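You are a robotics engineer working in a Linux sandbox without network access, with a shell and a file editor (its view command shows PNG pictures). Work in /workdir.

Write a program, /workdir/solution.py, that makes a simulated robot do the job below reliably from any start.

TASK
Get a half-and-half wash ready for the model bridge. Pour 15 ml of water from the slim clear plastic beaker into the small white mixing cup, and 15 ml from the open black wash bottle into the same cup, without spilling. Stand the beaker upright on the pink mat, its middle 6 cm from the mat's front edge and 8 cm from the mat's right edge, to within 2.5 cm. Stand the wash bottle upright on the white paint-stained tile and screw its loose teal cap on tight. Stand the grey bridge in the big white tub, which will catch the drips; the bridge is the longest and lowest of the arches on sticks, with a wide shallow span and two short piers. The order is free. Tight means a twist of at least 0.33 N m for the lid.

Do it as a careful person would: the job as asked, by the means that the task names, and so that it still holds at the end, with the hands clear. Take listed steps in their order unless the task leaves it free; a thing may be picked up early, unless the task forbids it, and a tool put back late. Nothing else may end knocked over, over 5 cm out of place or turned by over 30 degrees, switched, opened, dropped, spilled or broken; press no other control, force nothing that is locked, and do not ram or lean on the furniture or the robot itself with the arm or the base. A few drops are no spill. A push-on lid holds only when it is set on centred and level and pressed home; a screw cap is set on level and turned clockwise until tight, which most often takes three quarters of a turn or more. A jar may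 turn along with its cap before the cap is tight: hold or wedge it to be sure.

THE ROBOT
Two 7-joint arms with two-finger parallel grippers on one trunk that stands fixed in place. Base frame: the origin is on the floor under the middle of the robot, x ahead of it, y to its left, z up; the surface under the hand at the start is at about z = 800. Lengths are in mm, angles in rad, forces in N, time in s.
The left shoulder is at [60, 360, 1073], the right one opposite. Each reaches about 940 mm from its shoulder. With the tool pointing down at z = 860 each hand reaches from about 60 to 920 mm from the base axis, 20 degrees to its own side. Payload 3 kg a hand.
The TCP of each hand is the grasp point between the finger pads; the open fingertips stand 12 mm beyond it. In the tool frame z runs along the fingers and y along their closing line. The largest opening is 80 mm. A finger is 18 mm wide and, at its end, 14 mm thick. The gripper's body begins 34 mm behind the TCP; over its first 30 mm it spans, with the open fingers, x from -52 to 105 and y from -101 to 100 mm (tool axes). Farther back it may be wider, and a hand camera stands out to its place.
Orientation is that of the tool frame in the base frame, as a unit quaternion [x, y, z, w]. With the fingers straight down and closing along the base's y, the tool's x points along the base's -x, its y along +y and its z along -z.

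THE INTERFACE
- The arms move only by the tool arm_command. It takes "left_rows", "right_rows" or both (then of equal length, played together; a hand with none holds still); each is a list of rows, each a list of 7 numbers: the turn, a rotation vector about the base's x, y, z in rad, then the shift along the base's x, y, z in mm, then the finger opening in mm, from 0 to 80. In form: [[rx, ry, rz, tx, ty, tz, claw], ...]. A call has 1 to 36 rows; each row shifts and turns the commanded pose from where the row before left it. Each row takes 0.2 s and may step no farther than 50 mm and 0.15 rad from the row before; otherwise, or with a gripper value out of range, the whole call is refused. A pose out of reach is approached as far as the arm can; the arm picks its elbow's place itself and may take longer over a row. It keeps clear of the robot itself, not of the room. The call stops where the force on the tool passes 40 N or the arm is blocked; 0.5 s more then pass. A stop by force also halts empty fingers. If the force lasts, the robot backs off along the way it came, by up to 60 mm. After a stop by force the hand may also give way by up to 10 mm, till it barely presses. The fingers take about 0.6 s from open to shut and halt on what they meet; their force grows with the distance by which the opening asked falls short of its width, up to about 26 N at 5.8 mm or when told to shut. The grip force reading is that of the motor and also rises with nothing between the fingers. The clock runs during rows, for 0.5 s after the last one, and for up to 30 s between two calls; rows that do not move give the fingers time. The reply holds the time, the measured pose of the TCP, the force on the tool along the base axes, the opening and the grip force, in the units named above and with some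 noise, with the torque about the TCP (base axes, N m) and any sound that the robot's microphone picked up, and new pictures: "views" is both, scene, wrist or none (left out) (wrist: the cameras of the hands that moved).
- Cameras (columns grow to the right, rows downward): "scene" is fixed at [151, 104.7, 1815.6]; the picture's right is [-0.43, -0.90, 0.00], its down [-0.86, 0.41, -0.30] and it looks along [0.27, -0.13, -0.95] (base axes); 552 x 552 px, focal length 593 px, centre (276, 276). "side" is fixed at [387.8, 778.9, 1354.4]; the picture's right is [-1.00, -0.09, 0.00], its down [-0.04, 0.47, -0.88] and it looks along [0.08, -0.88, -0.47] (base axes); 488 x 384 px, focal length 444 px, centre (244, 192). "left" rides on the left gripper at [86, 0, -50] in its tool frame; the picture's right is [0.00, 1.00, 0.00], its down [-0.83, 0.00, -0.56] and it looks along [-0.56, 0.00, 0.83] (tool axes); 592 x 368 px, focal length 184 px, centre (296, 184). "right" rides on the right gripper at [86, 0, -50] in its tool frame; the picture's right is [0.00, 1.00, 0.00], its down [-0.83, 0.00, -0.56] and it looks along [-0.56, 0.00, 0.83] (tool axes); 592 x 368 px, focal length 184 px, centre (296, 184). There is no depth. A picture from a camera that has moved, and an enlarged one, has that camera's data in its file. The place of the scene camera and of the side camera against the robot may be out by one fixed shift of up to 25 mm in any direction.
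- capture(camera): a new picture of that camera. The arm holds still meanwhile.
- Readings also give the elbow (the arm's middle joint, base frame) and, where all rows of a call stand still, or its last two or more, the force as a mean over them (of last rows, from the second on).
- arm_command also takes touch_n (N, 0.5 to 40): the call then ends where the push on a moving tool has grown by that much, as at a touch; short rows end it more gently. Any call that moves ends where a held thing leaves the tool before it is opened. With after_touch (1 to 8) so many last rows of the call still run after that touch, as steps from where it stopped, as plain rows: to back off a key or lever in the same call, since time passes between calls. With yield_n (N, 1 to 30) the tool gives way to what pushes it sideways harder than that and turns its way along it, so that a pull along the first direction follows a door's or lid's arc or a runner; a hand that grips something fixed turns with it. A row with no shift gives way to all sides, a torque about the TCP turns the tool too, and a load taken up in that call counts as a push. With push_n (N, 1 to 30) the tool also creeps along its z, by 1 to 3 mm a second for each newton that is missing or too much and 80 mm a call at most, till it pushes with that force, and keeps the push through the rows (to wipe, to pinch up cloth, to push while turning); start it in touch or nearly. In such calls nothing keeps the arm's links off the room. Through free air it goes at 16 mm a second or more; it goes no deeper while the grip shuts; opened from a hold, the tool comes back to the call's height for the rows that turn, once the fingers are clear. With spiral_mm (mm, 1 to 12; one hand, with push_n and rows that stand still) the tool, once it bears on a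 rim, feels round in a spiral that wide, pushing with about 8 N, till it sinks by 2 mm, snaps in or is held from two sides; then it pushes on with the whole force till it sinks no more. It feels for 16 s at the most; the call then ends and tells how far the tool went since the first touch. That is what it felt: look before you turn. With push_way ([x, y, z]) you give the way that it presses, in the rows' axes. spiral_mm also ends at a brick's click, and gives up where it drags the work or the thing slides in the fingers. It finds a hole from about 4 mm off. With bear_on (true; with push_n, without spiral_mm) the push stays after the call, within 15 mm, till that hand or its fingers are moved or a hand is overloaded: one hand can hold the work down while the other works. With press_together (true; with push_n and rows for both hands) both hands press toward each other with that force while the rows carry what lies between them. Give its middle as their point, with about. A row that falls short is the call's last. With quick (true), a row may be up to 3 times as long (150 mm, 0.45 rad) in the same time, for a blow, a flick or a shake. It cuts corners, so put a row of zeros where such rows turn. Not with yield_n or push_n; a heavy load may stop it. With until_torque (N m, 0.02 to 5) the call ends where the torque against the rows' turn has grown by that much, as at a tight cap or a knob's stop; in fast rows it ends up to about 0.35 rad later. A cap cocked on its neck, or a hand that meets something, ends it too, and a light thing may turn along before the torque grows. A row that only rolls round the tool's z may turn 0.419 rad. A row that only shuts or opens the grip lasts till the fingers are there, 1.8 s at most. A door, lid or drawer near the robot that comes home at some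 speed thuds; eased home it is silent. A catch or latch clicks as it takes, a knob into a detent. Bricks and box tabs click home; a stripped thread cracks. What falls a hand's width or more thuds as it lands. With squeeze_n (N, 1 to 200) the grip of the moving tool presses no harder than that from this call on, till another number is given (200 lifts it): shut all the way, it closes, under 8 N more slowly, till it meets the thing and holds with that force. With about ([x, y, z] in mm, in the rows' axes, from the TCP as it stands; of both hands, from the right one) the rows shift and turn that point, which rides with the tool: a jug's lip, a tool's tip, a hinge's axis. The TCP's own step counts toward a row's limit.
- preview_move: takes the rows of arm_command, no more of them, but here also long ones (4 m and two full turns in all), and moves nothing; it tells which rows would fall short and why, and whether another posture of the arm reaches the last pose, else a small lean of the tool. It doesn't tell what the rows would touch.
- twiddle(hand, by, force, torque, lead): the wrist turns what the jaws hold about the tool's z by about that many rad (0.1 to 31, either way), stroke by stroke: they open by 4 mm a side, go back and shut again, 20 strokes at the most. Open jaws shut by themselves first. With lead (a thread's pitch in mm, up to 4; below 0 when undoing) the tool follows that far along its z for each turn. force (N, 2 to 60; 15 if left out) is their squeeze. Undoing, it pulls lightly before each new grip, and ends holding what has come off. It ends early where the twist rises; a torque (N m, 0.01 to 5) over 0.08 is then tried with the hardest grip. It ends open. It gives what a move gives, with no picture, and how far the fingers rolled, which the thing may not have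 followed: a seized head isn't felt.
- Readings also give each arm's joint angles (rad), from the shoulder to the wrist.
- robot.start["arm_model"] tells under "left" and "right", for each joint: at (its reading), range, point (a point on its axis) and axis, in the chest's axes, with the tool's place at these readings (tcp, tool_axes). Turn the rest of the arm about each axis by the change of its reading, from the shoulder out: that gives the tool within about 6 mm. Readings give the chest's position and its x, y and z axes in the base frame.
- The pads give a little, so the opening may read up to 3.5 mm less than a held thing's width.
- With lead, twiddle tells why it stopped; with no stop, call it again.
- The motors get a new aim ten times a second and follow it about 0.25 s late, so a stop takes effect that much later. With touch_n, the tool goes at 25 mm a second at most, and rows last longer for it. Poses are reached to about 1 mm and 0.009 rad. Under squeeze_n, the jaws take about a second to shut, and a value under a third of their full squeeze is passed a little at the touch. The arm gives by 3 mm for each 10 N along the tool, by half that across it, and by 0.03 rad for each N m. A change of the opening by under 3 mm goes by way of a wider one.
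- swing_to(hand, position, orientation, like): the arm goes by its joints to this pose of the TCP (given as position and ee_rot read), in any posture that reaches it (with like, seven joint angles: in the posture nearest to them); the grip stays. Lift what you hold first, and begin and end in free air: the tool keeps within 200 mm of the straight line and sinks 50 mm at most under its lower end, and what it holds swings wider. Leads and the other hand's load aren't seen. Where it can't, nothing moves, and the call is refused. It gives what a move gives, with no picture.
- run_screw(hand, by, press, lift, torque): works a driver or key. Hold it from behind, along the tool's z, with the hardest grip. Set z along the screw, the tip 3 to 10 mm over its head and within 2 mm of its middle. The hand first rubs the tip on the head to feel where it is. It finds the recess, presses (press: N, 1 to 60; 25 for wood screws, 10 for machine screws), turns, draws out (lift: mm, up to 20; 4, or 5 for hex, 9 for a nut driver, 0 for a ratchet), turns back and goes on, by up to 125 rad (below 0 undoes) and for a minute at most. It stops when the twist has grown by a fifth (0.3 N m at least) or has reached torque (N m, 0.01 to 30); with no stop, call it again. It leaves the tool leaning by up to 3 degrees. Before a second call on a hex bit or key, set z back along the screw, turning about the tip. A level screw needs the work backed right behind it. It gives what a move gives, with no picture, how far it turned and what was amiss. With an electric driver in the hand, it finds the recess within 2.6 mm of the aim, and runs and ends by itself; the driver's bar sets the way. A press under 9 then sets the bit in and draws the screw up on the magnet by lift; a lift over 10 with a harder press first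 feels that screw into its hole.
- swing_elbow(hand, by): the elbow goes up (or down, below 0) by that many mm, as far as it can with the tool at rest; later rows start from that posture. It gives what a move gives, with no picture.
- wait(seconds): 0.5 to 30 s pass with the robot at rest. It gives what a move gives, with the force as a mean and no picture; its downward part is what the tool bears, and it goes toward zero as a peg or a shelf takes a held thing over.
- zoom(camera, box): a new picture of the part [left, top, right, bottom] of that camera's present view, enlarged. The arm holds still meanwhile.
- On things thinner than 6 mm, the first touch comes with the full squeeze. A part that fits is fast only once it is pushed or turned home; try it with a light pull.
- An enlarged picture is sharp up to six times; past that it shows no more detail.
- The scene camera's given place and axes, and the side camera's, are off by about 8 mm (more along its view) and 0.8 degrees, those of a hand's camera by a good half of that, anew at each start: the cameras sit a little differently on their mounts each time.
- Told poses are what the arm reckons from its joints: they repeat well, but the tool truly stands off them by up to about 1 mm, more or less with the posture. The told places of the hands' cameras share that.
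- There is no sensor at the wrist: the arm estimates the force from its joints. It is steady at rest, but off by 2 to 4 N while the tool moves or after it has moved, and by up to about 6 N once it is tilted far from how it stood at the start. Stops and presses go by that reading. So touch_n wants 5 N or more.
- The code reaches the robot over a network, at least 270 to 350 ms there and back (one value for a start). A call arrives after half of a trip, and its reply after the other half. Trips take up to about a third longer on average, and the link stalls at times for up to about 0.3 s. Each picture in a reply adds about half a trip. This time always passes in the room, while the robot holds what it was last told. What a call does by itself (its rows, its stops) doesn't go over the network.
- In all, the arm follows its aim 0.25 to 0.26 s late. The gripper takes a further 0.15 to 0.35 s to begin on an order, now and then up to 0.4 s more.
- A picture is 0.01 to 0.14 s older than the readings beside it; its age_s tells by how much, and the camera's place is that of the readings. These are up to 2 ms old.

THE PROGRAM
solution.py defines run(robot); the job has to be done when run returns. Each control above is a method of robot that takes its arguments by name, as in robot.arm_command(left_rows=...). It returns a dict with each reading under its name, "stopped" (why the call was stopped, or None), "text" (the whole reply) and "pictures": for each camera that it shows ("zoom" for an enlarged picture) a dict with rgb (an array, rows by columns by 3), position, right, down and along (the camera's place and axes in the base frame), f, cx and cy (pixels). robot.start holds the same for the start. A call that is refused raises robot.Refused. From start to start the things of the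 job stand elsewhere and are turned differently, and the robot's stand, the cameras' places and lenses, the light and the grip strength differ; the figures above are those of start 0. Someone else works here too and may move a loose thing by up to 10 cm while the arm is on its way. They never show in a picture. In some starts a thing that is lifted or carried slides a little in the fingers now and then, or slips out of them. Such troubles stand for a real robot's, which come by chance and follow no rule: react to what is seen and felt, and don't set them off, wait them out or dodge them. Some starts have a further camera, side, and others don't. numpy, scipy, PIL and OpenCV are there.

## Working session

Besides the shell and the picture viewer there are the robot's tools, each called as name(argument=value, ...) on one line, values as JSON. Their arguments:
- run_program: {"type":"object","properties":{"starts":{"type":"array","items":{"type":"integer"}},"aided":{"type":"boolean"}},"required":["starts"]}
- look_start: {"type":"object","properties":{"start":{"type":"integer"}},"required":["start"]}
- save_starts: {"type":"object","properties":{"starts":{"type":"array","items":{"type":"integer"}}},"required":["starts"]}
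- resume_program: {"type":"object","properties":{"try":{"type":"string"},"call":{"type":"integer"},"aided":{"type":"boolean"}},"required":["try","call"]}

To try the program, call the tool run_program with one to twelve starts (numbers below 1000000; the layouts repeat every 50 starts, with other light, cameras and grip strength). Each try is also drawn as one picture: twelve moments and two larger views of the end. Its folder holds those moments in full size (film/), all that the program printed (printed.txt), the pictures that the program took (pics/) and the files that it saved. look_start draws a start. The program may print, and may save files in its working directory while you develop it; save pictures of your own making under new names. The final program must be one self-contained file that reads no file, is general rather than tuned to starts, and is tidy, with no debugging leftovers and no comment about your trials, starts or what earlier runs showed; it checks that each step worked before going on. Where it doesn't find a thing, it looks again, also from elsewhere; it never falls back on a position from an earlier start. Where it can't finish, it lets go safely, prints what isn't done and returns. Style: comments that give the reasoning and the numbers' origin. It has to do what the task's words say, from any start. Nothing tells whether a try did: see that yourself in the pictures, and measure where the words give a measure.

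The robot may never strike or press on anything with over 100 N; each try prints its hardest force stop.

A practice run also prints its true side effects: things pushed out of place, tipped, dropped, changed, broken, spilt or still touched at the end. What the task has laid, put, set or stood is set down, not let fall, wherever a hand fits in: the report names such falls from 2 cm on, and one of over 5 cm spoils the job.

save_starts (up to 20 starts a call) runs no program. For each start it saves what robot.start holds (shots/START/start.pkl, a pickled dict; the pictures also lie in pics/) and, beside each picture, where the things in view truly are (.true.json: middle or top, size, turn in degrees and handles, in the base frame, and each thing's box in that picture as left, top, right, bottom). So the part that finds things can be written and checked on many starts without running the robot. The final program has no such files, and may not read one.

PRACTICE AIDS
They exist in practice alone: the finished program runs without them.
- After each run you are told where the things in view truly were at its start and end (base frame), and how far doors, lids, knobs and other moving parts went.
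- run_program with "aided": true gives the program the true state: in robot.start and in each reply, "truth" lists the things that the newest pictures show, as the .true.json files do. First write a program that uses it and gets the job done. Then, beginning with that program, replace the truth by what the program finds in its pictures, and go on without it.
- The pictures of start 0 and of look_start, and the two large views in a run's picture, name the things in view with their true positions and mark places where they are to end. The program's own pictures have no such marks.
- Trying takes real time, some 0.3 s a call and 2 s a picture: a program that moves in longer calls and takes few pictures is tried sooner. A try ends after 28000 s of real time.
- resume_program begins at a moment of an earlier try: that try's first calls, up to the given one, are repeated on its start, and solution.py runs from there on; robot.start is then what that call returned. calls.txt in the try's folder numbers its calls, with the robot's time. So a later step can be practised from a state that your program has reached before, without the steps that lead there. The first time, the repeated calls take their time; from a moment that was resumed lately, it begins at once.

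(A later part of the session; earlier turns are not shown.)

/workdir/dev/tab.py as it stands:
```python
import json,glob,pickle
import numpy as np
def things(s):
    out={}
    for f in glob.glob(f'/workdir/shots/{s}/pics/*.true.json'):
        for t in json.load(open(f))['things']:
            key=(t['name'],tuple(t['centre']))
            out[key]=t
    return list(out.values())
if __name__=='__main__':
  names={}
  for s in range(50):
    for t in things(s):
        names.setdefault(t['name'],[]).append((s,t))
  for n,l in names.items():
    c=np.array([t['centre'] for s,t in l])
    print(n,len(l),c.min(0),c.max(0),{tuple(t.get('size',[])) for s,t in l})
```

```bash
cd /workdir/dev; cat src/f_bench.py
```

```text
# ---------------------------------------------------------------------------------- the bench

AROUND = np.arange(0.0, 360, 15)        # the headings that the planner chooses from
CARRY = 105                             # clears the bottle, the tallest loose thing, by 15
FOUND = 0.45                            # a thing matches its model by 0.6 or more, bare bench by 0.25 at most


class Bench:
    """Knows where things are, and finds, takes and sets them down."""

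    def __init__(self, robot):
        self.robot = robot
        readings = dict(robot.start)
        self.hands = [Hand(robot, side, readings) for side in HANDS]
        self.tub = Round("tub", 52, 80, (51.5, 78), (52, 80), blue=(0.3, 0.5), dark=(-0.5, 0.6), step=0.2)
        self.cap = Round("cap", 17, 16, (17, 0), (17, 16), blue=(0.75, 1.4), dark=(-0.1, 1), step=0.6)
        self.cup = Round("cup", CUP_RADIUS, CUP_HEIGHT, (23.8, 41), (24, 42),
                         blue=(0.36, 0.52), dark=(-0.5, 0.7), step=0.33)
        self.bottle = Vessel("bottle", 22, 90, (21.5, 0), (21.5, 58), mouth=14, flare=-15, ready=40, onset=68.5,
                             rate=2.8, blue=(0.4, 1.2), dark=(0.45, 2.5), step=0.25)
        self.beaker = Vessel("beaker", 27.5, 72, (23, 0), (25, 47), mouth=27.5, flare=3, ready=30, onset=47,
                             rate=2.0, blue=(0.2, 0.55), dark=(-1, 0.4), step=0.22)
        self.tile, self.bridge = Tile(), Bridge()
        # The most distinctive first: what is found rules its place out for the rest.
        self.loose = [self.tub, self.tile, self.cap, self.bottle, self.cup, self.beaker]
        self.room, self.calibrated, self.surveys = None, False, 0

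    # ------------------------------------------------------------------ planning

    def other(self, hand):
        return self.hands[hand is self.hands[0]]

    def planner(self, hand):
        return Planner(self.room, hand, self.other(hand))

    def plan(self, hand, groups, swing=False):
        """A route through the groups, or at least through the first of them."""
        for count in range(len(groups), 0, -1):
            _, route = self.planner(hand).plan(groups[:count], swing)
            if route:
                return route
        raise Trouble(f"the {hand.side} hand has no clear way to its stop '{groups[0][0].name}'")

    def choose(self, thing, ways):
        """Hand, grip, groups and route of the first way (hand, grip, groups) that is roomy, else of the best."""
        least, best = np.inf, None
        for hand, grip, groups in ways:
            cost, route = self.planner(hand).plan(groups, swing=True)
            if cost < least - 10:
                least, best = cost, (hand, grip, groups, route)
            if least < 40 + 2 * sum(map(len, groups)):
                break
        if best is None:
            raise HemmedIn(f"there is no room to handle the {thing.name}")
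        return best

    def nearest_hands(self, *things):
        return self.hands[::1 if sum(thing.place[1] for thing in things) > 0 else -1]

    def in_booth(self, point):
        x, y, _ = np.moveaxis(point - self.room.corner, -1, 0)
        return (x > 35) & (y > 492) & (y < 913)

    def booth_mouth(self):
        headings, pitches = np.mgrid[-75:46:30, 25:56:15].reshape(2, -1)
        return [Stop("mouth", poses(self.room.corner + [0, 700, 170], headings, pitches))]

    def park(self, hand):
        """Out of the booth, then high up beside the work."""
        if self.in_booth(hand.pose()[:3]):
            hand.go(self.plan(hand, [self.booth_mouth()])["mouth"])
        home = np.array([250, 680 * hand.sign, 1100])
        if norm(hand.pose()[:3] - home) > 10:
            route = self.plan(hand, [[Stop("home", poses(home, AROUND[::4], 10))]], swing=True)
            hand.swing(route["home"], route["posture"])

    # ------------------------------------------------------------------ finding

    def places(self, xs, ys, thing):
        """Where in these ranges the thing could stand: on the table, mat, booth floor or tile, and in no other."""
        places = grid(np.arange(*xs, 4), np.arange(*ys, 4), TABLE).reshape(-1, 3)
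        x, y, _ = (places - self.room.corner).T
        places[:, 2] += np.where(self.in_booth(places), BOOTH_FLOOR, MAT_THICKNESS * ((x > 0) & (y > 0) & (y < 940)))
        for other in self.loose:
            if other is thing or other.place is None:
                continue
            apart = norm((places - other.place)[:, :2])
            if other is self.tile:
                places[apart < 50, 2] = other.place[2] + other.height
            elif thing is not self.tile:
                places = places[apart > other.radius + min(thing.radius, 25) - 8]
        return places

    def find(self, thing, views, reach):
        """Place, yaw and match of the thing within reach of where it was."""
        x, y, _ = thing.place
        return thing.search(views, self.places((x - reach, x + reach + 1), (y - reach, y + reach + 1), thing))

    def tour(self, hand):
        """Pictures from four sides and heights. Each new survey takes them from somewhere else."""
        shift, front = (0, -70, 70)[self.surveys % 3], self.room.corner[0]
        stops = [(190, 1100, 180, 10), (250, 960, 100, 15), (400, 1040, 260, 22), (430, 1100, 170, 12)]
        groups = []
        for k, (y, z, heading, pitch) in enumerate(stops):
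            xs = (360, 400, front - 130) if k else (360,)
            spots = grid(xs, [(y + shift) * hand.sign], max(z, 1040) if self.calibrated else z).reshape(-1, 3)
            groups.append([Stop(k, poses(spots, heading * hand.sign, pitch))])
        route, pictures = self.plan(hand, groups, swing=True), []
        hand.swing(route[0], route.pop("posture"))
        for pose in route.values():
            hand.go(pose)
            pictures.append(hand.picture())
        self.park(hand)
        return pictures

    def survey(self):
        """Calibrate the hand cameras, if that is still to do, and find the mat and the loose things."""
        pictures = {hand: [] for hand in self.hands}
        if self.room is None:
            # Straight back from the start is clear wherever the booth stands.
            for hand in self.hands:
                hand.go(np.array([360, 190 * hand.sign, 1100, 180, 10]))
                pictures[hand] = [self.robot.start["pictures"][hand.side], hand.picture()]
                hand.wood = wood_colour(pictures[hand])
            corner = find_mat_corner([hand.view(pictures[hand].pop()) for hand in self.hands])
            self.room = Room(corner, self.loose + [self.bridge])
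        for hand in self.hands:
            pictures[hand] += self.tour(hand)
        self.surveys += 1
        if not self.calibrated:
            for hand in self.hands:
                hand.wood = wood_colour(pictures[hand])
                hand.mount = calibrate(pictures[hand], hand.wood)
        views = [hand.view(picture) for hand in self.hands for picture in pictures[hand]]
        if not self.calibrated:
            self.room, self.calibrated = Room(find_mat_corner(views), self.room.things), True
        x, y, _ = self.room.corner
        known = {thing: thing.place for thing in self.loose}
        for thing in self.loose:
            thing.place = None
        for thing in self.loose:
            place, yaw, match = thing.search(views, self.places((x - 270, x + 130), (y - 300, y + 1100), thing))
            thing.seen = match > FOUND
            if thing.seen:
                thing.place, thing.yaw = place, yaw
        for thing in self.loose:            # what isn't seen may still be in the way
            if not thing.seen:
                thing.place = known[thing]

    def need(self, *things):
        for thing in things:
            if not thing.seen:
                raise Trouble(f"the {thing.name} is not in sight")

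    def look(self, hand, target):
        """Fix the target's place from close by and check its neighbours. Tells whether anything was moved."""
        view, moved = hand.view(), False
        others = [thing for thing in self.loose if thing.seen and thing is not target and thing is not hand.held()]
        for thing in [target] + others:
            if thing is not target and not view.shows(thing.place + thing.height * UP, thing.radius):
                continue
            place, yaw, match = self.find(thing, [view], 8)
            if thing is not target and match > 0.25:
                continue
            if match < 0.6:
                place, yaw, match = self.find(thing, [view], 124)
            if match > (FOUND if thing is target else 0.6):
                moved |= norm(place - thing.place) > 12
                thing.place, thing.yaw = place, yaw
            elif thing is target:
                raise Trouble(f"the {thing.name} is not where it was")
        return moved

    # ------------------------------------------------------------------ taking and setting down

    def taking(self, grip, up=CARRY, place=None, headings=AROUND):
        """Two stops to look from, the grip and the lift."""
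        place = grip.thing.place if place is None else place
        at, near = grip.poses(place, headings), (grip.thing,)
        return [Stop("hover", raised(at, *grip.hover), grip.opening), Stop("near", raised(at, *grip.near), grip.opening, near=near),
                Stop("grip", at, grip.opening, near=near), grip.stop("lift", place + up * UP, headings)]

    def setting(self, grip, spots, up=CARRY, headings=None):
        if headings is None:
            spots, headings = np.repeat(spots, len(AROUND), 0), np.tile(AROUND, len(spots))
        down = grip.stop("down", spots, headings, near=(self.tile,))
        return [grip.stop("above", spots + up * UP, headings), down,
                Stop("away", raised(down.poses, max(up, 60)), grip.opening, near=down.near)]

    def free_spots(self, thing):
        """Up to three bare spots where either hand can spin above the thing: off the shoulders and the booth."""
        front = self.room.corner[0]
        spots = grid(np.arange(front - 220, front - 40, 15), np.arange(-240, 241, 15), TABLE).reshape(-1, 3)
        room = np.min([self.room.distance(spots, (thing,)) - thing.radius,
                       self.room.distance(spots + 60 * UP, (thing,)) - 45,
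                       self.room.distance(spots + 150 * UP, self.loose) - 100,
                       np.hypot(spots[:, 0] - 60, np.abs(spots[:, 1]) - 360) - 300], 0)
        room = np.minimum(room, 70) - 0.03 * np.abs(spots[:, 1])
        chosen = []
        while len(chosen) < 3 and (room.max() > 15 or not chosen):
            chosen.append(spots[room.argmax()])
            room[norm(spots - chosen[-1]) < 70] = 0
        return np.array(chosen)

    def take(self, thing, ways):
        """Grip and lift the thing in one of these ways, looking twice on the way in. Gives the hand."""
        hand, grip, groups, route = self.choose(thing, ways)
        hand.swing(route[groups[0][0].name], route["posture"])
        hand.open(grip.opening)
        heading, change = route["grip"][3] - grip.turn, np.zeros(5)
        for stop in ("hover", "near"):
            hand.go(route[stop] + change)
            if self.look(hand, thing):
                raise Moved(f"something was moved while a hand reached for the {thing.name}")
            if thing is self.bridge:
                heading += (thing.yaw - heading + 180) % 360 - 180
            change = grip.poses(thing.place, heading) - route["grip"]
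        hand.go(route["grip"] + change, pace=15)
        hand.shut(grip)
        hand.go(route["lift"] + change, pace=20)
        return hand

    def set_down(self, hand, group):
        """Feel the way down with the load, let go and draw back."""
        grip, route = hand.grip, self.plan(hand, [group])
        hand.go(route["above"], pace=30)
        if hand.lower(route["down"]) > 15:
            raise Trouble(f"something is in the way under the {grip.thing.name}")
        grip.thing.place, grip.thing.yaw = grip.place(route["down"]), route["down"][3] - grip.turn
        hand.open(grip.opening)
        hand.go(route["away"], pace=30)

    def recover(self):
        """Bring both hands out, empty, and leave what they held standing in a bare spot."""
        for hand in sorted(self.hands, key=lambda hand: hand.pose()[4]):
            grip, pose = hand.grip, hand.pose()
            if pose[4] < -80:               # it is level beside the bottle that the other hand holds
                hand.open()
                hand.go(raised(pose, 0, -100))
            elif pose[2] < TABLE + 150 or grip:
                if not grip:
                    hand.open(min(hand.read("finger_gap") + 45, 80))
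                hand.go(np.r_[pose[:2], max(pose[2], TABLE + (80 if self.in_booth(pose[:3]) else 160)), pose[3:]], pace=20)
            if hand.held() is self.bridge:
                hand.go(raised(hand.pose(), max(TABLE + 215 - hand.pose()[2], 0) * (pose[4] < grip.pitch - 20)))
                self.set_down(hand, self.setting(grip, *self.bridge_rests()))
            elif hand.held():
                self.set_down(hand, self.setting(grip, self.free_spots(grip.thing)))
            hand.open()
            self.park(hand)

    def bridge_rests(self):
        """Spots at the front of the booth, the height to come in at, and yaws that leave the pier free."""
        x, y, yaws = np.mgrid[100:161:30, 660:701:40, -90:-59:15].reshape(3, -1)
        return self.room.corner + np.c_[x, y, np.full(len(x), BOOTH_FLOOR)], 30, yaws
```

```bash
cd /workdir/dev; cat src/g_job.py; cat wrap.py build.py
```

```text
# ---------------------------------------------------------------------------------- the job

STROKE = 135            # degrees that the hand turns the cap before it grips anew
TIGHT = 0.33            # N m
LEAN = 75               # degrees from the table at which the bridge is leant against the tub's rim


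class Job(Bench):
    """The steps of the job. Each can be run again, and then does what is still missing."""

    def __init__(self, robot):
        super().__init__(robot)
        self.capped = Grip(self.bottle, 94 * UP, 0, 32.7, hover=(110, 70), near=(45, 40))
        self.tight = False

    def make_room(self, thing):
        """Move a hemmed-in thing to a bare spot, with any grip that reaches it."""
        spots = self.free_spots(thing)
        grips = [self.cap_grip(p) if thing is self.cap else self.vessel_grip(thing, p) for p in (25, 40, 55, 0)]
        hand = self.take(thing, ((hand, grip, [self.taking(grip), self.setting(grip, spots)])
                                 for grip in grips for hand in self.nearest_hands(thing)))
        self.set_down(hand, self.setting(hand.grip, self.free_spots(thing)))
        self.park(hand)

    def fetch(self, thing, ways):
        try:
            return self.take(thing, ways())
        except HemmedIn:
            self.make_room(thing)
            return self.take(thing, ways())

    # ------------------------------------------------------------------ pouring

    @staticmethod
    def vessel_grip(vessel, pitch):
        """The axis runs through the pads' middle, 4 mm beyond the TCP, and the rim clears the gripper's body."""
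        a = np.radians(pitch)
        height = max(53, vessel.height - (35 - vessel.mouth * np.sin(a)) / np.cos(a))
        return Grip(vessel, height * UP - 4 * aim(0, pitch)[:, 2], pitch, 2 * vessel.radius - 1.5,
                    hover=(90, 70), near=(35, 45))

    def vessel_ways(self, vessel, spots, pour):
        """From the side with the camera on top: tilting then brings the camera over the cup."""
        for places in spots:
            for pitch in (62, 71, 52, 42):
                grip = self.vessel_grip(vessel, pitch)
                for hand in self.nearest_hands(vessel, self.cup):
                    yield hand, grip, [self.taking(grip), *[self.pouring(grip)] * pour, self.setting(grip, places)]

    def tilted(self, grip, heading, tilt):
        """The hand's pose with the vessel tilted so over the cup."""
        vessel = grip.thing
        short, height = vessel.lip(np.asarray(tilt, float)[..., None])
        lip = self.cup.place + height * UP - short * unit(heading)
        return grip.poses(lip, heading, tilt, (vessel.mouth, 0, vessel.height))

    def pouring(self, grip):
        vessel = grip.thing
        ready = self.tilted(grip, AROUND, vessel.ready)
        dip = self.tilted(grip, AROUND, vessel.tilt_for(MEASURE + 2 - vessel.poured))
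        upright = grip.stop("upright", self.cup.place + CARRY * UP - 55 * unit(AROUND), AROUND)
        close = upright._replace(near=(vessel, self.cup))
        return [upright, upright._replace(name="over", poses=raised(ready, 85)),
                *[close._replace(name=name, poses=pose) for name, pose in
                  (("ready", ready), ("dip", dip), ("ready", ready), ("over", raised(ready, 85)))], upright]

    def pour(self, hand, afterward):
        """Pour in short dips, reading the cup's level after each, until the measure is in."""
        grip, vessel = hand.grip, hand.held()
        for _ in range(4):
            route = self.plan(hand, [self.pouring(grip), afterward])
            heading = route["ready"][3]
            hand.go(route["upright"], route["over"], pace=30)
            if not self.look(hand, self.cup):
                hand.go(self.tilted(grip, heading, vessel.ready), pace=20)
                if not self.look(hand, self.cup):
                    break
            hand.go(route["over"], route["upright"], pace=30)
        else:
            raise Trouble("the cup does not stay where it is")
        wide, before = hand.view(), self.bottle.poured + self.beaker.poured - vessel.poured
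        for _ in range(6):
            # What is in the cup can't be taken out, so a dip aims a little short.
            tilt = vessel.tilt_for(0.9 * (MEASURE - vessel.poured))
            rise = np.linspace(vessel.ready, tilt, 8)
            if hand.play(self.tilted(grip, heading, np.r_[rise, np.full(10, tilt), rise[-2::-1], np.full(5, vessel.ready)])):
                raise Trouble(f"the {vessel.name} met something while it was tilted")
            poured = read_level(hand.close_up(wide, self.cup.place + CUP_HEIGHT * UP, 32), self.cup) - before
            print("dip", vessel.name, round(tilt, 2), round(poured, 2))
            vessel.learn(tilt, poured)
            self.cup.blue, self.cup.dark = (0.2, 2), (-0.5, 5)      # it now shows black inside
            if vessel.done():
                break
        hand.go(route["over"], route["upright"], pace=30)
        if not vessel.done():
            raise Trouble(f"only {vessel.poured:.0f} ml came out of the {vessel.name}")

    def pour_wash(self):
        """The black wash goes in first: the cup's level then shows plainly, under the water too."""
        if not self.bottle.done():
            self.need(self.bottle, self.cup)
            hand = self.fetch(self.bottle, lambda: self.vessel_ways(self.bottle, [self.free_spots(self.bottle)], True))
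            self.pour(hand, self.setting(hand.grip, self.free_spots(self.bottle)))
            self.set_down(hand, self.setting(hand.grip, self.free_spots(self.bottle)))
            self.park(hand)

    def beaker_goal(self):
        return self.room.corner + [60, 80, MAT_THICKNESS]

    def pour_water(self):
        if not self.bottle.done():
            raise Moved("the wash has to be in the cup first")
        if not self.beaker.done():
            self.need(self.beaker, self.cup)
            goal = self.beaker_goal()[None]
            hand = self.fetch(self.beaker, lambda: self.vessel_ways(self.beaker, [goal, self.free_spots(self.beaker)], True))
            setting = self.setting(hand.grip, goal)
            self.pour(hand, setting)
            self.set_down(hand, setting)
            self.look(hand, self.beaker)
            self.park(hand)

    def stand_beaker(self):
        self.need(self.beaker)
        goal = self.beaker_goal()
        if norm(self.beaker.place - goal) > 15:
            hand = self.fetch(self.beaker, lambda: self.vessel_ways(self.beaker, [goal[None]], False))
            self.set_down(hand, self.setting(hand.grip, goal[None]))
            if self.look(hand, self.beaker):
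                raise Moved("the beaker is not where it was set down")
            self.park(hand)

    # ------------------------------------------------------------------ the cap

    def cap_grip(self, pitch):
        """The fingertips' lowest corners stay 2.5 mm above the table."""
        return Grip(self.cap, (fingertip_drop(pitch) + 2.5) * UP, pitch, 32.7, hover=(125, 60), near=(75, 55 * (pitch == 0)))

    def seating(self, grip):
        place, near = self.bottle.place, (self.bottle, self.cap)
        return [grip.stop("sight", place + 125 * UP - 70 * unit(AROUND), AROUND),
                grip.stop("neck", place + 100 * UP, AROUND, near=near),
                grip.stop("turned", place + 80 * UP, AROUND - STROKE, near=near),
                self.capped.stop("hanging", place + CARRY * UP, AROUND - STROKE, near=near)]

    def tightening(self):
        """In front of the booth, midway between the arms, and high enough for a camera under the bottle."""
        place = np.array([min(self.room.corner[0] - 100, 430), 0, TABLE + 180])
        return [self.capped.stop("meet", place, AROUND[::2]), self.capped.stop("tight", place, AROUND[::2] - STROKE)]

    def onto_tile(self):
        group = self.setting(self.capped, (self.tile.place + self.tile.height * UP)[None])
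        return [group[0]._replace(name="view", poses=raised(group[0].poses, 15, 60))] + group

    def start_thread(self, hand):
        """Set the cap on and turn it by more than a full turn, after which the bottle hangs by it."""
        grip = hand.grip
        for _ in range(4):
            route = self.plan(hand, [self.seating(grip), self.tightening()])
            hand.go(route["sight"])
            if self.look(hand, self.bottle):
                continue
            # The teal collar under the neck, seen from straight above, gives the axis best.
            collar = self.bottle.place + 73.5 * UP
            middle, radius, _ = fit_circle(hand.close_up(hand.view(), collar, 30), collar, np.arange(11, 24, 0.1), 1)
            print("collar", middle, radius, self.bottle.place)
            if abs(radius - 17) < 1.5:
                self.bottle.place = at_height(middle, self.bottle.place[2])
            rim = grip.poses(self.bottle.place + self.bottle.height * UP, route["neck"][3])
            hand.go(raised(rim, 10), pace=25)
            print("seat", hand.lower(rim, 16))
            for stroke in range(3):
                if stroke:
                    hand.grip_anew(rim[3])
                hand.turn(STROKE, 17, push_n=8)           # the push also keeps the bottle from turning along
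                print("stroke", hand.pose() - rim)
            hand.go(raised(hand.pose(), 20), pace=8)
            view = hand.view()
            foot = self.bottle.place + 21 * unit(hand.heading + np.arange(-40, 41, 10)) + 4 * UP
            print("foot", np.median(view.sample(foot)[1]))
            if np.median(view.sample(foot)[1]) < 0.25:
                self.loose.remove(self.cap)
                self.cap.place, hand.grip = None, self.capped
                hand.go(raised(hand.pose(), CARRY - 20), pace=20)
                return
            hand.go(raised(hand.pose(), 25))
        raise Trouble("the cap does not take the thread")

    def tighten(self, hand):
        """The other hand holds the bottle while the cap is turned until the pads slip on it."""
        helper = self.other(hand)
        meet = self.plan(hand, [self.tightening(), self.onto_tile()])["meet"]
        hand.go(meet, pace=30)
        grip = Grip(self.bottle, (3, 0, 35), -90, 43)
        at = grip.poses(self.capped.place(meet), helper.sign * np.arange(45.0, 150, 15))
        route = self.plan(helper, [[Stop("beside", raised(at, 0, -130)), Stop("hold", at)]], swing=True)
        helper.open()
        helper.swing(route["beside"], route["posture"])
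        helper.go(route["hold"], pace=20)
        helper.shut(grip)
        twists = []
        for _ in range(24):
            if hand.heading < meet[3] - STROKE + 15:
                hand.grip_anew(meet[3])
            hand.turn(STROKE / 6, 6)
            # Both arms feel the same twist, which halves the error of their estimates.
            twists.append((hand.read("ft_torque")[2] - helper.read("ft_torque")[2]) / 2)
            if len(twists) > 1 and min(twists[-2:]) > TIGHT:
                self.tight = True
                break
        print("twists", np.round(twists, 2))
        hand.grip_anew(meet[3] - STROKE)
        helper.open()
        helper.go(route["beside"])
        self.park(helper)

    def close_bottle(self):
        if not self.bottle.done():
            raise Moved("the wash has to be poured first")
        self.need(self.bottle, self.tile)
        if self.cap in self.loose:
            self.need(self.cap)
            grip = self.cap_grip(0)
            hand = self.fetch(self.cap, lambda: ((hand, grip, [self.taking(grip, 125), self.seating(grip), self.tightening(),
                                                               self.onto_tile()]) for hand in self.hands))
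            self.start_thread(hand)
        elif not self.tight or norm((self.bottle.place - self.tile.place)[:2]) > 25:
            groups = [self.taking(self.capped), *[self.tightening()] * (not self.tight), self.onto_tile()]
            hand = self.take(self.bottle, ((hand, self.capped, groups) for hand in self.hands))
        else:
            return
        if not self.tight:
            self.tighten(hand)
        for _ in range(4):
            hand.go(self.plan(hand, [self.onto_tile()])["view"], pace=30)
            if not self.look(hand, self.tile):
                break
        self.set_down(hand, self.onto_tile()[1:])
        self.park(hand)
        if not self.tight:
            raise Trouble("the cap did not come tight")

    # ------------------------------------------------------------------ the bridge

    def bridge_grip(self, x, y, pitch, width, turn):
        """The plate is thin, so the fingertips' lowest corners go to 1 mm above what it lies on."""
        return Grip(self.bridge, (x, y, fingertip_drop(pitch) + 1), pitch, width, turn, hover=(60, 60), near=(35, 12))

    def into_tub(self, grip):
        """A look past the bridge, then down with its far end, to stand 2 mm off the rim that it will lean on."""
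        headings, sides = np.tile(AROUND[::2], 2), np.repeat([[-125], [125]], len(AROUND[::2]), 0)
        beside = self.tub.place + 140 * UP - 50 * unit(headings) + sides * unit(headings + 90)
        foot, end = self.tub.place - 20 * unit(AROUND) + 2 * UP, (Bridge.END, 0, 0)
        stand = grip.stop("stand", foot, AROUND, LEAN, end, near=(self.tub,))
        return [[grip.stop("beside", beside, headings)],
                [grip.stop("hang", foot + CARRY * UP + 15 * unit(AROUND), AROUND, LEAN, end),
                 stand._replace(name="inside", poses=raised(stand.poses, 50, -3)), stand,
                 Stop("leave", raised(stand.poses, 50, -35), near=stand.near),
                 Stop("away", raised(stand.poses, 130, -35), near=stand.near)]]

    def standing_ways(self, places, yaws):
        """Across the pier's whole height, so that pitching the hand stands the bridge on its far end."""
        for pitch in (35, 20):
            grip = self.bridge_grip(3, 0, pitch, 53, 0)
            for hand in self.hands:
                yield hand, grip, [self.booth_mouth(), self.taking(grip, 80, places, yaws), *self.into_tub(grip)]

    def draw_bridge_out(self):
        """At the back of the booth there is room only for a grip across the pier's width."""
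        spots, up, yaws = self.bridge_rests()
        _, later, _, route = self.choose(self.bridge, self.standing_ways(spots, yaws))
        rest = later.place(route["grip"])[None], up, route["grip"][3:4]
        grips = [self.bridge_grip(0, -14, pitch, 25, turn) for turn in (90, -90) for pitch in (35, 25, 45, 55)]
        hand = self.take(self.bridge, ((hand, grip, [self.booth_mouth(), self.taking(grip, up, None, np.array([self.bridge.yaw])),
                                                     self.setting(grip, *rest)]) for grip in grips for hand in self.hands))
        self.set_down(hand, self.setting(hand.grip, *rest))
        self.look(hand, self.bridge)
        hand.go(self.plan(hand, [self.booth_mouth()])["mouth"])

    def find_bridge(self):
        """Look into the booth, then over the bench in front of it."""
        hand, corner = self.hands[0], self.room.corner
        places = self.places(corner[0] + np.array([-260, 380]), corner[1] + np.array([300, 1050]), self.bridge)
        for x, y, z, pitch in ((40, 690, 170, 60), (90, 660, 130, 45), (-150, 600, 230, 35), (-150, 800, 230, 35)):
            stop = Stop("peer", poses(corner + [x, y, z], np.array([0, 15, 30]), pitch))
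            _, route = self.planner(hand).plan([[stop]], swing=True)
            if route:
                hand.swing(route["peer"], route["posture"])
                hand.open()
                place, yaw, match = self.bridge.search([hand.view()], places)
                if match > 0.6:
                    self.bridge.place, self.bridge.yaw = place, yaw
                    return
        raise Trouble("the bridge is not in sight")

    def stand_bridge(self):
        if self.bridge.stood:
            return
        self.need(self.tub)
        self.find_bridge()
        try:
            hand = self.take(self.bridge, self.standing_ways(self.bridge.place, np.array([self.bridge.yaw])))
        except HemmedIn:
            self.draw_bridge_out()
            hand = self.take(self.bridge, self.standing_ways(self.bridge.place, np.array([self.bridge.yaw])))
        for _ in range(4):
            hand.go(self.plan(hand, self.into_tub(hand.grip))["beside"], pace=30)
            if not self.look(hand, self.tub):
                break
        route = self.plan(hand, self.into_tub(hand.grip)[1:])
        hand.go(route["hang"], pace=30)
        hand.view()
        hand.go(route["inside"], pace=15)
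        if hand.lower(route["stand"]) > 15:
            raise Trouble("the bridge does not reach the tub's floor")
        hand.view()
        hand.open()
        self.bridge.place, self.bridge.stood = None, True
        hand.go(route["leave"], pace=20)
        hand.view()
        hand.go(route["away"])
        self.park(hand)


def attempt(job, step):
    """Try a step up to four times, clearing up and looking afresh in between. Tells what stopped it, if anything."""
    problem = None
    for _ in range(4):
        try:
            if problem:
                job.recover()
                if not isinstance(problem, Moved):
                    job.survey()
            step()
            return None
        except (Trouble, job.robot.Refused) as trouble:
            print("Trouble:", trouble)
            problem = trouble
    return problem


def run(robot):
    job = Job(robot)
    steps = [("survey the bench", job.survey),
             ("pour 15 ml from the wash bottle", job.pour_wash),
             ("pour 15 ml of water", job.pour_water),
             ("stand the beaker on the mat", job.stand_beaker),
             ("cap the bottle and stand it on the tile", job.close_bottle),
             ("stand the bridge in the tub", job.stand_bridge)]
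    for name, step in steps:
        problem = attempt(job, step)
        if problem:
            print(f"Not done: {name} ({problem})")


# ---- development wrapper
import pickle as _pk, time as _time, sys as _sys
np.set_printoptions(precision=1, suppress=True, linewidth=200)
class _Rec:
    def __init__(s, r):
        s._r=r; s.Refused=r.Refused; s.start=dict(r.start); s.n=0; s.truth={}; s.job=None; s.log=open('log.txt','w')
        if 'arm_model' not in s.start: s.start['arm_model']=_pk.load(open('/workdir/shots/0/start.pkl','rb'))['arm_model']
        s.upd(s.start)
    def upd(s,r):
        t=r.get('truth') or []
        if isinstance(t,dict): t=t.get('things',[])
        s.new={x['name']:x for x in t if not (x['name']=='mixing cup' and x['centre'][2]>822 and x['centre'][0]>640)}
        s.truth.update(s.new)
    def __getattr__(s,name):
        f=getattr(s._r,name)
        def call(**kw):
            fr=_sys._getframe(1); st=[]
            while fr and fr.f_code.co_name not in('attempt','run'): st.append(fr.f_code.co_name); fr=fr.f_back
            r=f(**kw); s.n+=1; s.upd(r); J=s.job
            h=kw.get('hand') or kw.get('camera') or ('left' if 'left_rows' in kw else 'right')
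            o=[s.n,name[:5],'/'.join(st[::-1]),h[0],r.get('time')]
            if h+'_position' in r and name not in('capture','zoom'):
                o+=[r[h+'_position'],'q',np.round(r[h+'_joint angles'],2).tolist(),'F',r[h+'_force'],'g',r[h+'_finger_gap'],r[h+'_grip_force'],r['stopped'] or '']
                if 'like' in kw: o+=['dlike %.2f'%np.abs(np.array(kw['like'])-r[h+'_joint angles']).max()]
                o+=[l for l in r['text'].split('\n') if 'sound' in l or 'hear' in l]
            for c,P in (r.get('pictures') or {}).items():
                H=J.hands[h=='right']
                _pk.dump(dict(P,truth=dict(s.truth),new=list(s.new),side=h,mount=H.mount,wood=H.wood,where=st[::-1],state={k:v for k,v in H.readings.items() if k not in('pictures','arm_model','truth')},
                    known={t.name:(t.place,t.yaw) for t in J.loose+[J.bridge]},corner=J.room and J.room.corner,grip=H.grip and (H.grip.thing.name,H.grip.point,H.grip.pitch,H.grip.turn,H.grip.load)),open('p%03d.pkl'%s.n,'wb'))
                o+=[(n.split()[-1],x['centre'],x.get('yaw'),x.get('tilt')) for n,x in s.new.items() if n in _NAMES]
            print(*o,file=s.log,flush=True)
            return r
        return call
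_NAMES={'slop tub':'tub','palette tile':'tile','wash bottle':'bottle','mixing cup':'cup','water beaker':'beaker','lid':'cap','low model bridge arch':'bridge'}
_init=Job.__init__
def _i(self,robot): robot.job=self; _init(self,robot)
Job.__init__=_i
_search=Thing.search
def _s(self,views,places,yaws=None):
    p,y,m=_search(self,views,places,yaws); t=[x for n,x in _R.truth.items() if _NAMES.get(n)==self.name]
    print('    search',self.name,len(views),len(places),p,'%.0f %.2f'%(y,m),'err',(p-t[0]['centre'])[:2] if t and p is not None else '',file=_R.log,flush=True); return p,y,m
Thing.search=_s
_plan=Planner.plan
def _p(self,groups,swing=False):
    t=_time.process_time(); c,r=_plan(self,groups,swing)
    print('    plan',self.hand.side,[g[0].name for g in groups],'%.0f %.1fs'%(c,_time.process_time()-t),r and [r[g[0].name][3:].tolist() for g in groups],file=_R.log,flush=True); return c,r
Planner.plan=_p
_attempt=attempt
def _a(job,step):
    if step.__name__ in SKIP: return None
    _pk.dump(dict(things={n:vars(getattr(job,n)) for n in _NAMES.values()},loose=[t.name for t in job.loose],corner=job.room and job.room.corner,tight=job.tight,model=_R.start['arm_model'],
        hands=[dict(mount=h.mount,wood=h.wood,heading=h.heading,opening=h.opening) for h in job.hands]),open('state%03d.pkl'%_R.n,'wb'))
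    r=_attempt(job,step); print('--',step.__name__,'call',_R.n,'t',job.hands[0].readings['time']); return r
attempt=_a
SKIP=()
_run=run
def run(robot):
    global _R
    _R=_Rec(robot); _run(_R)
import glob,sys
def source(): return ''.join(open(f).read() for f in sorted(glob.glob('/workdir/dev/src/*.py'),key=lambda f:f.replace('c2_','cz')))
if __name__=='__main__':
    s=source()+''.join(open('/workdir/dev/'+f).read() for f in sys.argv[1:])
    open('/workdir/solution.py','w').write(s); print(s.count('\n'),'lines')
```

```bash
cd /workdir; ls runs/; ls runs/012_start0 | head -80 | tr '\n' ' '; cat runs/012_start0/printed.txt | cut -c1-200 | head -60; cat dev/fake.py
```

```text
004_start0
005_start0
006_start0
007_start0
008_start1
008_start10
008_start13
008_start17
008_start18
008_start3
008_start36
008_start41
008_start47
008_start7
009_start0
010_start0
011_start0
012_start0
012_start7
calls.txt film film.png log.txt p002.pkl p004.pkl p007.pkl p009.pkl p011.pkl p013.pkl p017.pkl p019.pkl p021.pkl p023.pkl p027.pkl p029.pkl p036.pkl p038.pkl p039.pkl p041.pkl p043.pkl p053.pkl p055.pkl p062.pkl p064.pkl p065.pkl p067.pkl p074.pkl p080.pkl p082.pkl p088.pkl p089.pkl p090.pkl p105.pkl p123.pkl p137.pkl p141.pkl p143.pkl p152.pkl p157.pkl p159.pkl p165.pkl p168.pkl p171.pkl p174.pkl pics printed.txt solution.py state000.pkl state024.pkl state050.pkl state075.pkl state134.pkl -- survey call 24 t 44.6
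dip bottle 75.91 10.67
dip bottle 76.63 16.33
-- pour_wash call 50 t 116.1
dip beaker 57.37 21.76
-- pour_water call 75 t 167.3
-- stand_beaker call 75 t 167.3
collar [ 443.  -116.9  873.5] 16.828962695153066 [ 443.4 -117.8  800. ]
seat -9.0
stroke [   1.4    0.4  -10.7 -134.9   -0.4]
stroke [   1.4    0.8  -15.6 -134.9   -0.1]
stroke [   1.5    0.4  -19.5 -135.2   -0.2]
foot -0.1348868
twists [0.5 0.7]
Trouble: the right hand found nothing to set its load on
Trouble: the right hand found nothing to set its load on
Trouble: the right hand found nothing to set its load on
Trouble: the right hand found nothing to set its load on
-- close_bottle call 134 t 308.4
Not done: cap the bottle and stand it on the tile (the right hand found nothing to set its load on)
-- stand_bridge call 176 t 394.0
"""kinematic fake robot: checks control flow and planning, with true places in place of pictures"""
import os; os.environ['OMP_NUM_THREADS']='1'; os.environ['OPENBLAS_NUM_THREADS']='1'
import pickle,time,sys
from build import source
exec(source())
from tab import things
np.set_printoptions(precision=2,suppress=True,linewidth=170)
NAMES={'slop tub':'tub','palette tile':'tile','wash bottle':'bottle','mixing cup':'cup','water beaker':'beaker'}
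class Fake:
    class Refused(Exception): pass
    def __init__(s,n):
        s.start=pickle.load(open(f'/workdir/shots/{n}/start.pkl','rb')); s.t=0; s.worst=(9,'')
    def reply(s,h,q,stopped=None):
        p,M,_,_=h.chain.forward(q[None])
        return {h.side+'_position':p[0],h.side+'_ee_rot':Rotation.from_matrix(M[0]).as_quat(),h.side+'_joint angles':q,'stopped':stopped,h.side+'_finger_gap':h.grip.width if h.grip else h.opening,h.side+'_ft_torque':[0,0,1 if h.grip and h.grip.pitch==0 else 0]}
    def arm_command(s,**kw):
        h=s.job.hands['right_rows' in kw]; rows=np.array(kw[h.side+'_rows']); q=h.joints(); p=h.read('position'); M=h.axes()
        assert len(rows)<=36 and norm(rows[:,3:6]).max()<=50,rows
        for r in rows:
            roll=norm(np.cross(r[:3],M[:,2]))<.01
            assert norm(r[:3])<=(0.419 if roll else .15),r
            p=p+r[3:6]; M=Rotation.from_rotvec(r[:3]).as_matrix()@M; x,y,z=M.T
            q,e=h.chain.follow(q[None],np.r_[p,np.degrees(np.arctan2(y[0],-y[1])),np.degrees(np.arctan2(x[2],-z[2]))][None],3); q=q[0]
            s.worst=min(s.worst,(round(float(h.chain.margin(q[None])[0]),2),sys._getframe(4).f_code.co_name))
        s.t+=len(rows)*.2+.9
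        return s.reply(h,q,'touch' if 'touch_n' in kw else None)
    def swing_to(s,hand,position,orientation,like):
        h=s.job.hands[hand=='right']; s.t+=1+1.4*np.abs(h.joints()-like).max(); return s.reply(h,np.array(like))
class V:
    def sample(s,p): return np.zeros((4,len(p)))
Hand.view=lambda s,p=None:V(); Hand.picture=lambda s:None; Hand.close_up=lambda s,*a:V()
fit_circle=lambda v,m,*a:(m,17,1)
def sim(n,seed=0):
    r=Fake(n); J=r.job=Job(r); T=things(n); rng=np.random.default_rng(seed*100+n); out=[]
    global read_level,print
    read_level=lambda v,c:15+J.bottle.poured
    c=at_height(np.array([t for t in T if t['name']=='craft mat'][0]['centre'])-[300,470,0],800)
    for h in J.hands: h.go(np.array([360,190*h.sign,1100,180,10]))
    J.room=Room(c,J.loose+[J.bridge]); k=[len(J.tour(h)) for h in J.hands]; J.calibrated=True
    if k!=[4,4]: out.append(f'tour{k}')
    for t in T:
        if t['name'] in NAMES and t['centre'][0]<c[0]+150: getattr(J,NAMES[t['name']]).place=at_height(t['centre'],800)
    J.cap.place=c+[-180,620,0]
    for t in J.loose: t.seen=True
    if seed:
      for t in rng.permutation(J.loose)[:3]:
        for _ in range(50):
            p=t.place+rng.uniform(50,100)*unit(rng.uniform(0,360))
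            if p[0]>c[0]-270+min(t.radius,55) and J.room.distance(p[None],(t,))[0]>min(t.radius,60)+10: t.place=p; break
    J.survey=lambda:None
    J.look=lambda h,t:False
    J.bridge.search=lambda *a:(c+[309,637.7,7],256.,1) if J.bridge.place is None else (J.bridge.place,J.bridge.yaw,1)
    mk=J.make_room; J.make_room=lambda t:(out.append('room:'+t.name),mk(t))
    P=print; print=lambda *a:out.append(str(a[1])) if a[0]=='Trouble:' else None
    t0=time.time()
    for st in (J.pour_wash,J.pour_water,J.stand_beaker,J.close_bottle,J.stand_bridge):
        if attempt(J,st): out.append('FAILED '+st.__name__)
    print=P; print(n,seed,'t %.0f cpu %.0f'%(r.t,time.time()-t0),r.worst,*dict.fromkeys(out),sep=' | ',flush=True)
    return J
if __name__=='__main__':
    for n in eval(sys.argv[1]): sim(n,int(sys.argv[2]))
```

```bash
cd /workdir; grep -n "stand_bridge\|bridge" runs/012_start0/log.txt | sed -e "s/ q \[[^]]*\]//" | cut -c1-230 | tail -80
```

```text
187:135 swing stand_bridge/find_bridge/swing l 310.5 [478.0, 579.7, 1158.7] F [-1.6, 1.2, -0.7] g 80.0 0.1  dlike 0.06
188:136 swing stand_bridge/find_bridge/swing l 312.6 [538.9, 290.7, 969.6] F [-2.7, 1.5, -3.2] g 80.0 0.1  dlike 0.01
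189:137 captu stand_bridge/find_bridge/view/picture l None ('beaker', [559.0, -320.0, 838.0], 40.0, 0) ('cup', [437.0, -228.0, 821.0], -175.0, 0) ('bottle', [444.0, -120.0, 846.0], 74.0, 1) ('tile', [347.0, -29.0, 803.0], 120.0, 0
190:    search bridge 1 29070 [809.3 237.4 807. ] 256 0.97 err [38.3 28.4]
197:138 swing stand_bridge/draw_bridge_out/take/swing l 319.8 [499.1, 301.2, 970.0] F [0.6, 0.3, -1.9] g 80.0 0.0  dlike 0.02
198:139 arm_c stand_bridge/draw_bridge_out/take/open/command l 321.6 [498.9, 301.0, 969.9] F [-1.0, 0.3, -2.0] g 48.0 0.0 
199:140 arm_c stand_bridge/draw_bridge_out/take/go/play/command l 324.6 [737.4, 255.4, 883.0] F [-1.6, 1.1, -2.9] g 48.0 0.0 
200:141 captu stand_bridge/draw_bridge_out/take/look/view/picture l None ('beaker', [559.0, -320.0, 838.0], 40.0, 0) ('cup', [437.0, -228.0, 821.0], -175.0, 0) ('bottle', [444.0, -120.0, 846.0], 74.0, 1) ('tile', [347.0, -29.0, 80
201:    search bridge 1 25 [810.8 237.9 807. ] 256 0.93 err [39.8 28.9]
202:142 arm_c stand_bridge/draw_bridge_out/take/go/play/command l 326.8 [785.1, 244.3, 857.7] F [-1.5, 1.0, -2.6] g 48.0 0.0 
203:143 captu stand_bridge/draw_bridge_out/take/look/view/picture l None ('beaker', [559.0, -320.0, 838.0], 40.0, 0) ('cup', [437.0, -228.0, 821.0], -175.0, 0) ('bottle', [444.0, -120.0, 846.0], 74.0, 1) ('tile', [347.0, -29.0, 80
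204:    search bridge 1 25 [812.1 237.9 807. ] 256 0.93 err [41.1 28.9]
205:144 arm_c stand_bridge/draw_bridge_out/take/go/play/command l 329.2 [799.1, 241.4, 822.6] F [-2.6, 1.1, -3.0] g 48.0 0.0 
206:145 arm_c stand_bridge/draw_bridge_out/take/shut/command l 331.1 [799.1, 241.4, 822.7] F [-2.3, 0.2, -3.3] g 26.0 26.3 
207:146 arm_c stand_bridge/draw_bridge_out/take/shut/command l 332.1 [799.1, 241.4, 822.7] F [-2.8, 0.0, -3.6] g 26.0 25.8 
208:147 arm_c stand_bridge/draw_bridge_out/take/go/play/command l 333.8 [798.7, 241.3, 853.4] F [-2.3, 3.3, -2.6] g 26.0 26.0 
210:148 arm_c stand_bridge/draw_bridge_out/set_down/go/play/command l 336.6 [616.3, 254.3, 852.7] F [-0.7, 2.3, -3.1] g 26.0 26.0 
211:149 arm_c stand_bridge/draw_bridge_out/set_down/lower/play/command l 339.5 [617.8, 254.1, 822.8] F [-2.2, 0.3, -3.4] g 26.0 25.7 stopped in row 10 (left hand): the force on the tool changed by as much as was asked; the command
212:150 arm_c stand_bridge/draw_bridge_out/set_down/open/command l 341.4 [617.8, 254.2, 822.8] F [-2.1, -0.5, -2.6] g 48.0 0.1 
213:151 arm_c stand_bridge/draw_bridge_out/set_down/go/play/command l 343.2 [616.4, 254.5, 882.7] F [-2.3, -0.4, -3.1] g 48.0 0.1 
214:152 captu stand_bridge/draw_bridge_out/look/view/picture l None ('beaker', [559.0, -320.0, 838.0], 40.0, 0) ('cup', [437.0, -228.0, 821.0], -175.0, 0) ('bottle', [444.0, -120.0, 845.0], 74.0, 1) ('tile', [347.0, -29.0, 803.0],
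215:    search bridge 1 25 [628.8 261.2 807. ] 300 0.91 err [ 9.8 48.2]
217:153 arm_c stand_bridge/draw_bridge_out/go/play/command l 345.8 [498.5, 300.1, 969.7] F [-0.9, 2.4, -1.8] g 48.0 0.0 
219:154 swing stand_bridge/take/swing l 351.7 [499.0, 301.4, 969.7] F [-0.2, 2.3, -2.1] g 48.0 0.0  dlike 0.08
220:155 arm_c stand_bridge/take/open/command l 353.5 [499.3, 301.4, 970.1] F [-0.5, 1.2, -0.7] g 80.0 0.0 
221:156 arm_c stand_bridge/take/go/play/command l 355.7 [600.4, 310.5, 883.0] F [-0.7, 0.9, -2.0] g 80.0 0.0 
222:157 captu stand_bridge/take/look/view/picture l None ('beaker', [559.0, -320.0, 838.0], 40.0, 0) ('cup', [437.0, -228.0, 821.0], -175.0, 0) ('bottle', [444.0, -120.0, 845.0], 74.0, 1) ('tile', [347.0, -29.0, 803.0], 120.0, 0) 
223:    search bridge 1 25 [628.6 260.7 807. ] 300 0.89 err [ 9.6 47.7]
224:158 arm_c stand_bridge/take/go/play/command l 357.9 [624.2, 268.5, 857.9] F [-2.4, 1.6, -2.6] g 80.0 0.1 
225:159 captu stand_bridge/take/look/view/picture l None ('beaker', [559.0, -320.0, 838.0], 40.0, 0) ('cup', [437.0, -228.0, 821.0], -175.0, 0) ('bottle', [444.0, -120.0, 845.0], 74.0, 1) ('tile', [347.0, -29.0, 803.0], 120.0, 0) 
226:    search bridge 1 25 [628.4 260.9 807. ] 300 0.89 err [ 9.4 47.9]
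227:160 arm_c stand_bridge/take/go/play/command l 360.4 [629.3, 258.1, 822.6] F [-0.1, 2.2, -1.7] g 80.0 0.0 
228:161 arm_c stand_bridge/take/shut/command l 362.4 [629.3, 258.2, 822.7] F [0.0, 0.4, -2.4] g 57.0 26.0 
229:162 arm_c stand_bridge/take/shut/command l 363.4 [629.3, 258.2, 822.7] F [0.0, 0.7, -2.2] g 57.0 26.1 
230:163 arm_c stand_bridge/take/go/play/command l 365.7 [630.8, 258.3, 903.2] F [-1.6, 1.9, -1.9] g 57.0 26.1 
232:164 arm_c stand_bridge/go/play/command l 368.2 [564.0, 289.9, 956.0] F [0.1, 2.2, -0.9] g 57.0 26.0 
233:165 captu stand_bridge/look/view/picture l None ('beaker', [559.0, -320.0, 838.0], 40.0, 0) ('cup', [437.0, -228.0, 821.0], -175.0, 0) ('bottle', [444.0, -120.0, 845.0], 74.0, 1) ('tile', [347.0, -29.0, 803.0], 120.0, 0) ('arc
236:166 arm_c stand_bridge/go/play/command l 373.4 [496.0, 256.5, 987.9] F [-0.8, 1.2, -0.8] g 57.0 26.3 
237:167 arm_c stand_bridge/go/play/command l 377.8 [435.3, 226.4, 1016.5] F [0.3, 2.2, -0.9] g 57.0 26.1 
238:168 captu stand_bridge/view/picture l None ('beaker', [559.0, -320.0, 838.0], 40.0, 0) ('cup', [437.0, -228.0, 821.0], -175.0, 0) ('bottle', [444.0, -120.0, 845.0], 74.0, 1) ('tile', [347.0, -29.0, 803.0], 120.0, 0) ('arch', [
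239:169 arm_c stand_bridge/go/play/command l 380.4 [432.2, 214.3, 961.6] F [0.5, 1.9, 0.4] g 57.0 25.8 
240:170 arm_c stand_bridge/lower/play/command l 384.2 [432.5, 211.5, 914.9] F [1.0, 2.7, 1.5] g 57.0 26.1 stopped in row 15 (left hand): the force on the tool changed by as much as was asked; the commanded pose now lies on the row
241:171 captu stand_bridge/view/picture l None ('beaker', [559.0, -320.0, 838.0], 40.0, 0) ('cup', [437.0, -228.0, 821.0], -175.0, 0) ('bottle', [444.0, -120.0, 845.0], 74.0, 1) ('tile', [347.0, -29.0, 803.0], 120.0, 0) ('arch', [
242:172 arm_c stand_bridge/open/command l 386.5 [432.5, 211.5, 914.9] F [0.5, 3.3, -0.7] g 80.0 0.1 
243:173 arm_c stand_bridge/go/play/command l 388.4 [440.4, 245.8, 961.6] F [-0.3, 2.0, 0.9] g 80.0 0.1 
244:174 captu stand_bridge/view/picture l None ('beaker', [559.0, -320.0, 838.0], 40.0, 0) ('cup', [437.0, -228.0, 821.0], -175.0, 0) ('bottle', [444.0, -120.0, 845.0], 74.0, 1) ('tile', [347.0, -29.0, 803.0], 120.0, 0) ('arch', [
245:175 arm_c stand_bridge/go/play/command l 390.7 [441.0, 244.2, 1043.1] F [-1.3, 2.4, -1.5] g 80.0 0.1 
247:176 swing stand_bridge/park/swing l 394.0 [249.8, 679.8, 1100.5] F [-0.3, 0.7, -1.2] g 80.0 0.1  dlike 0.06
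```

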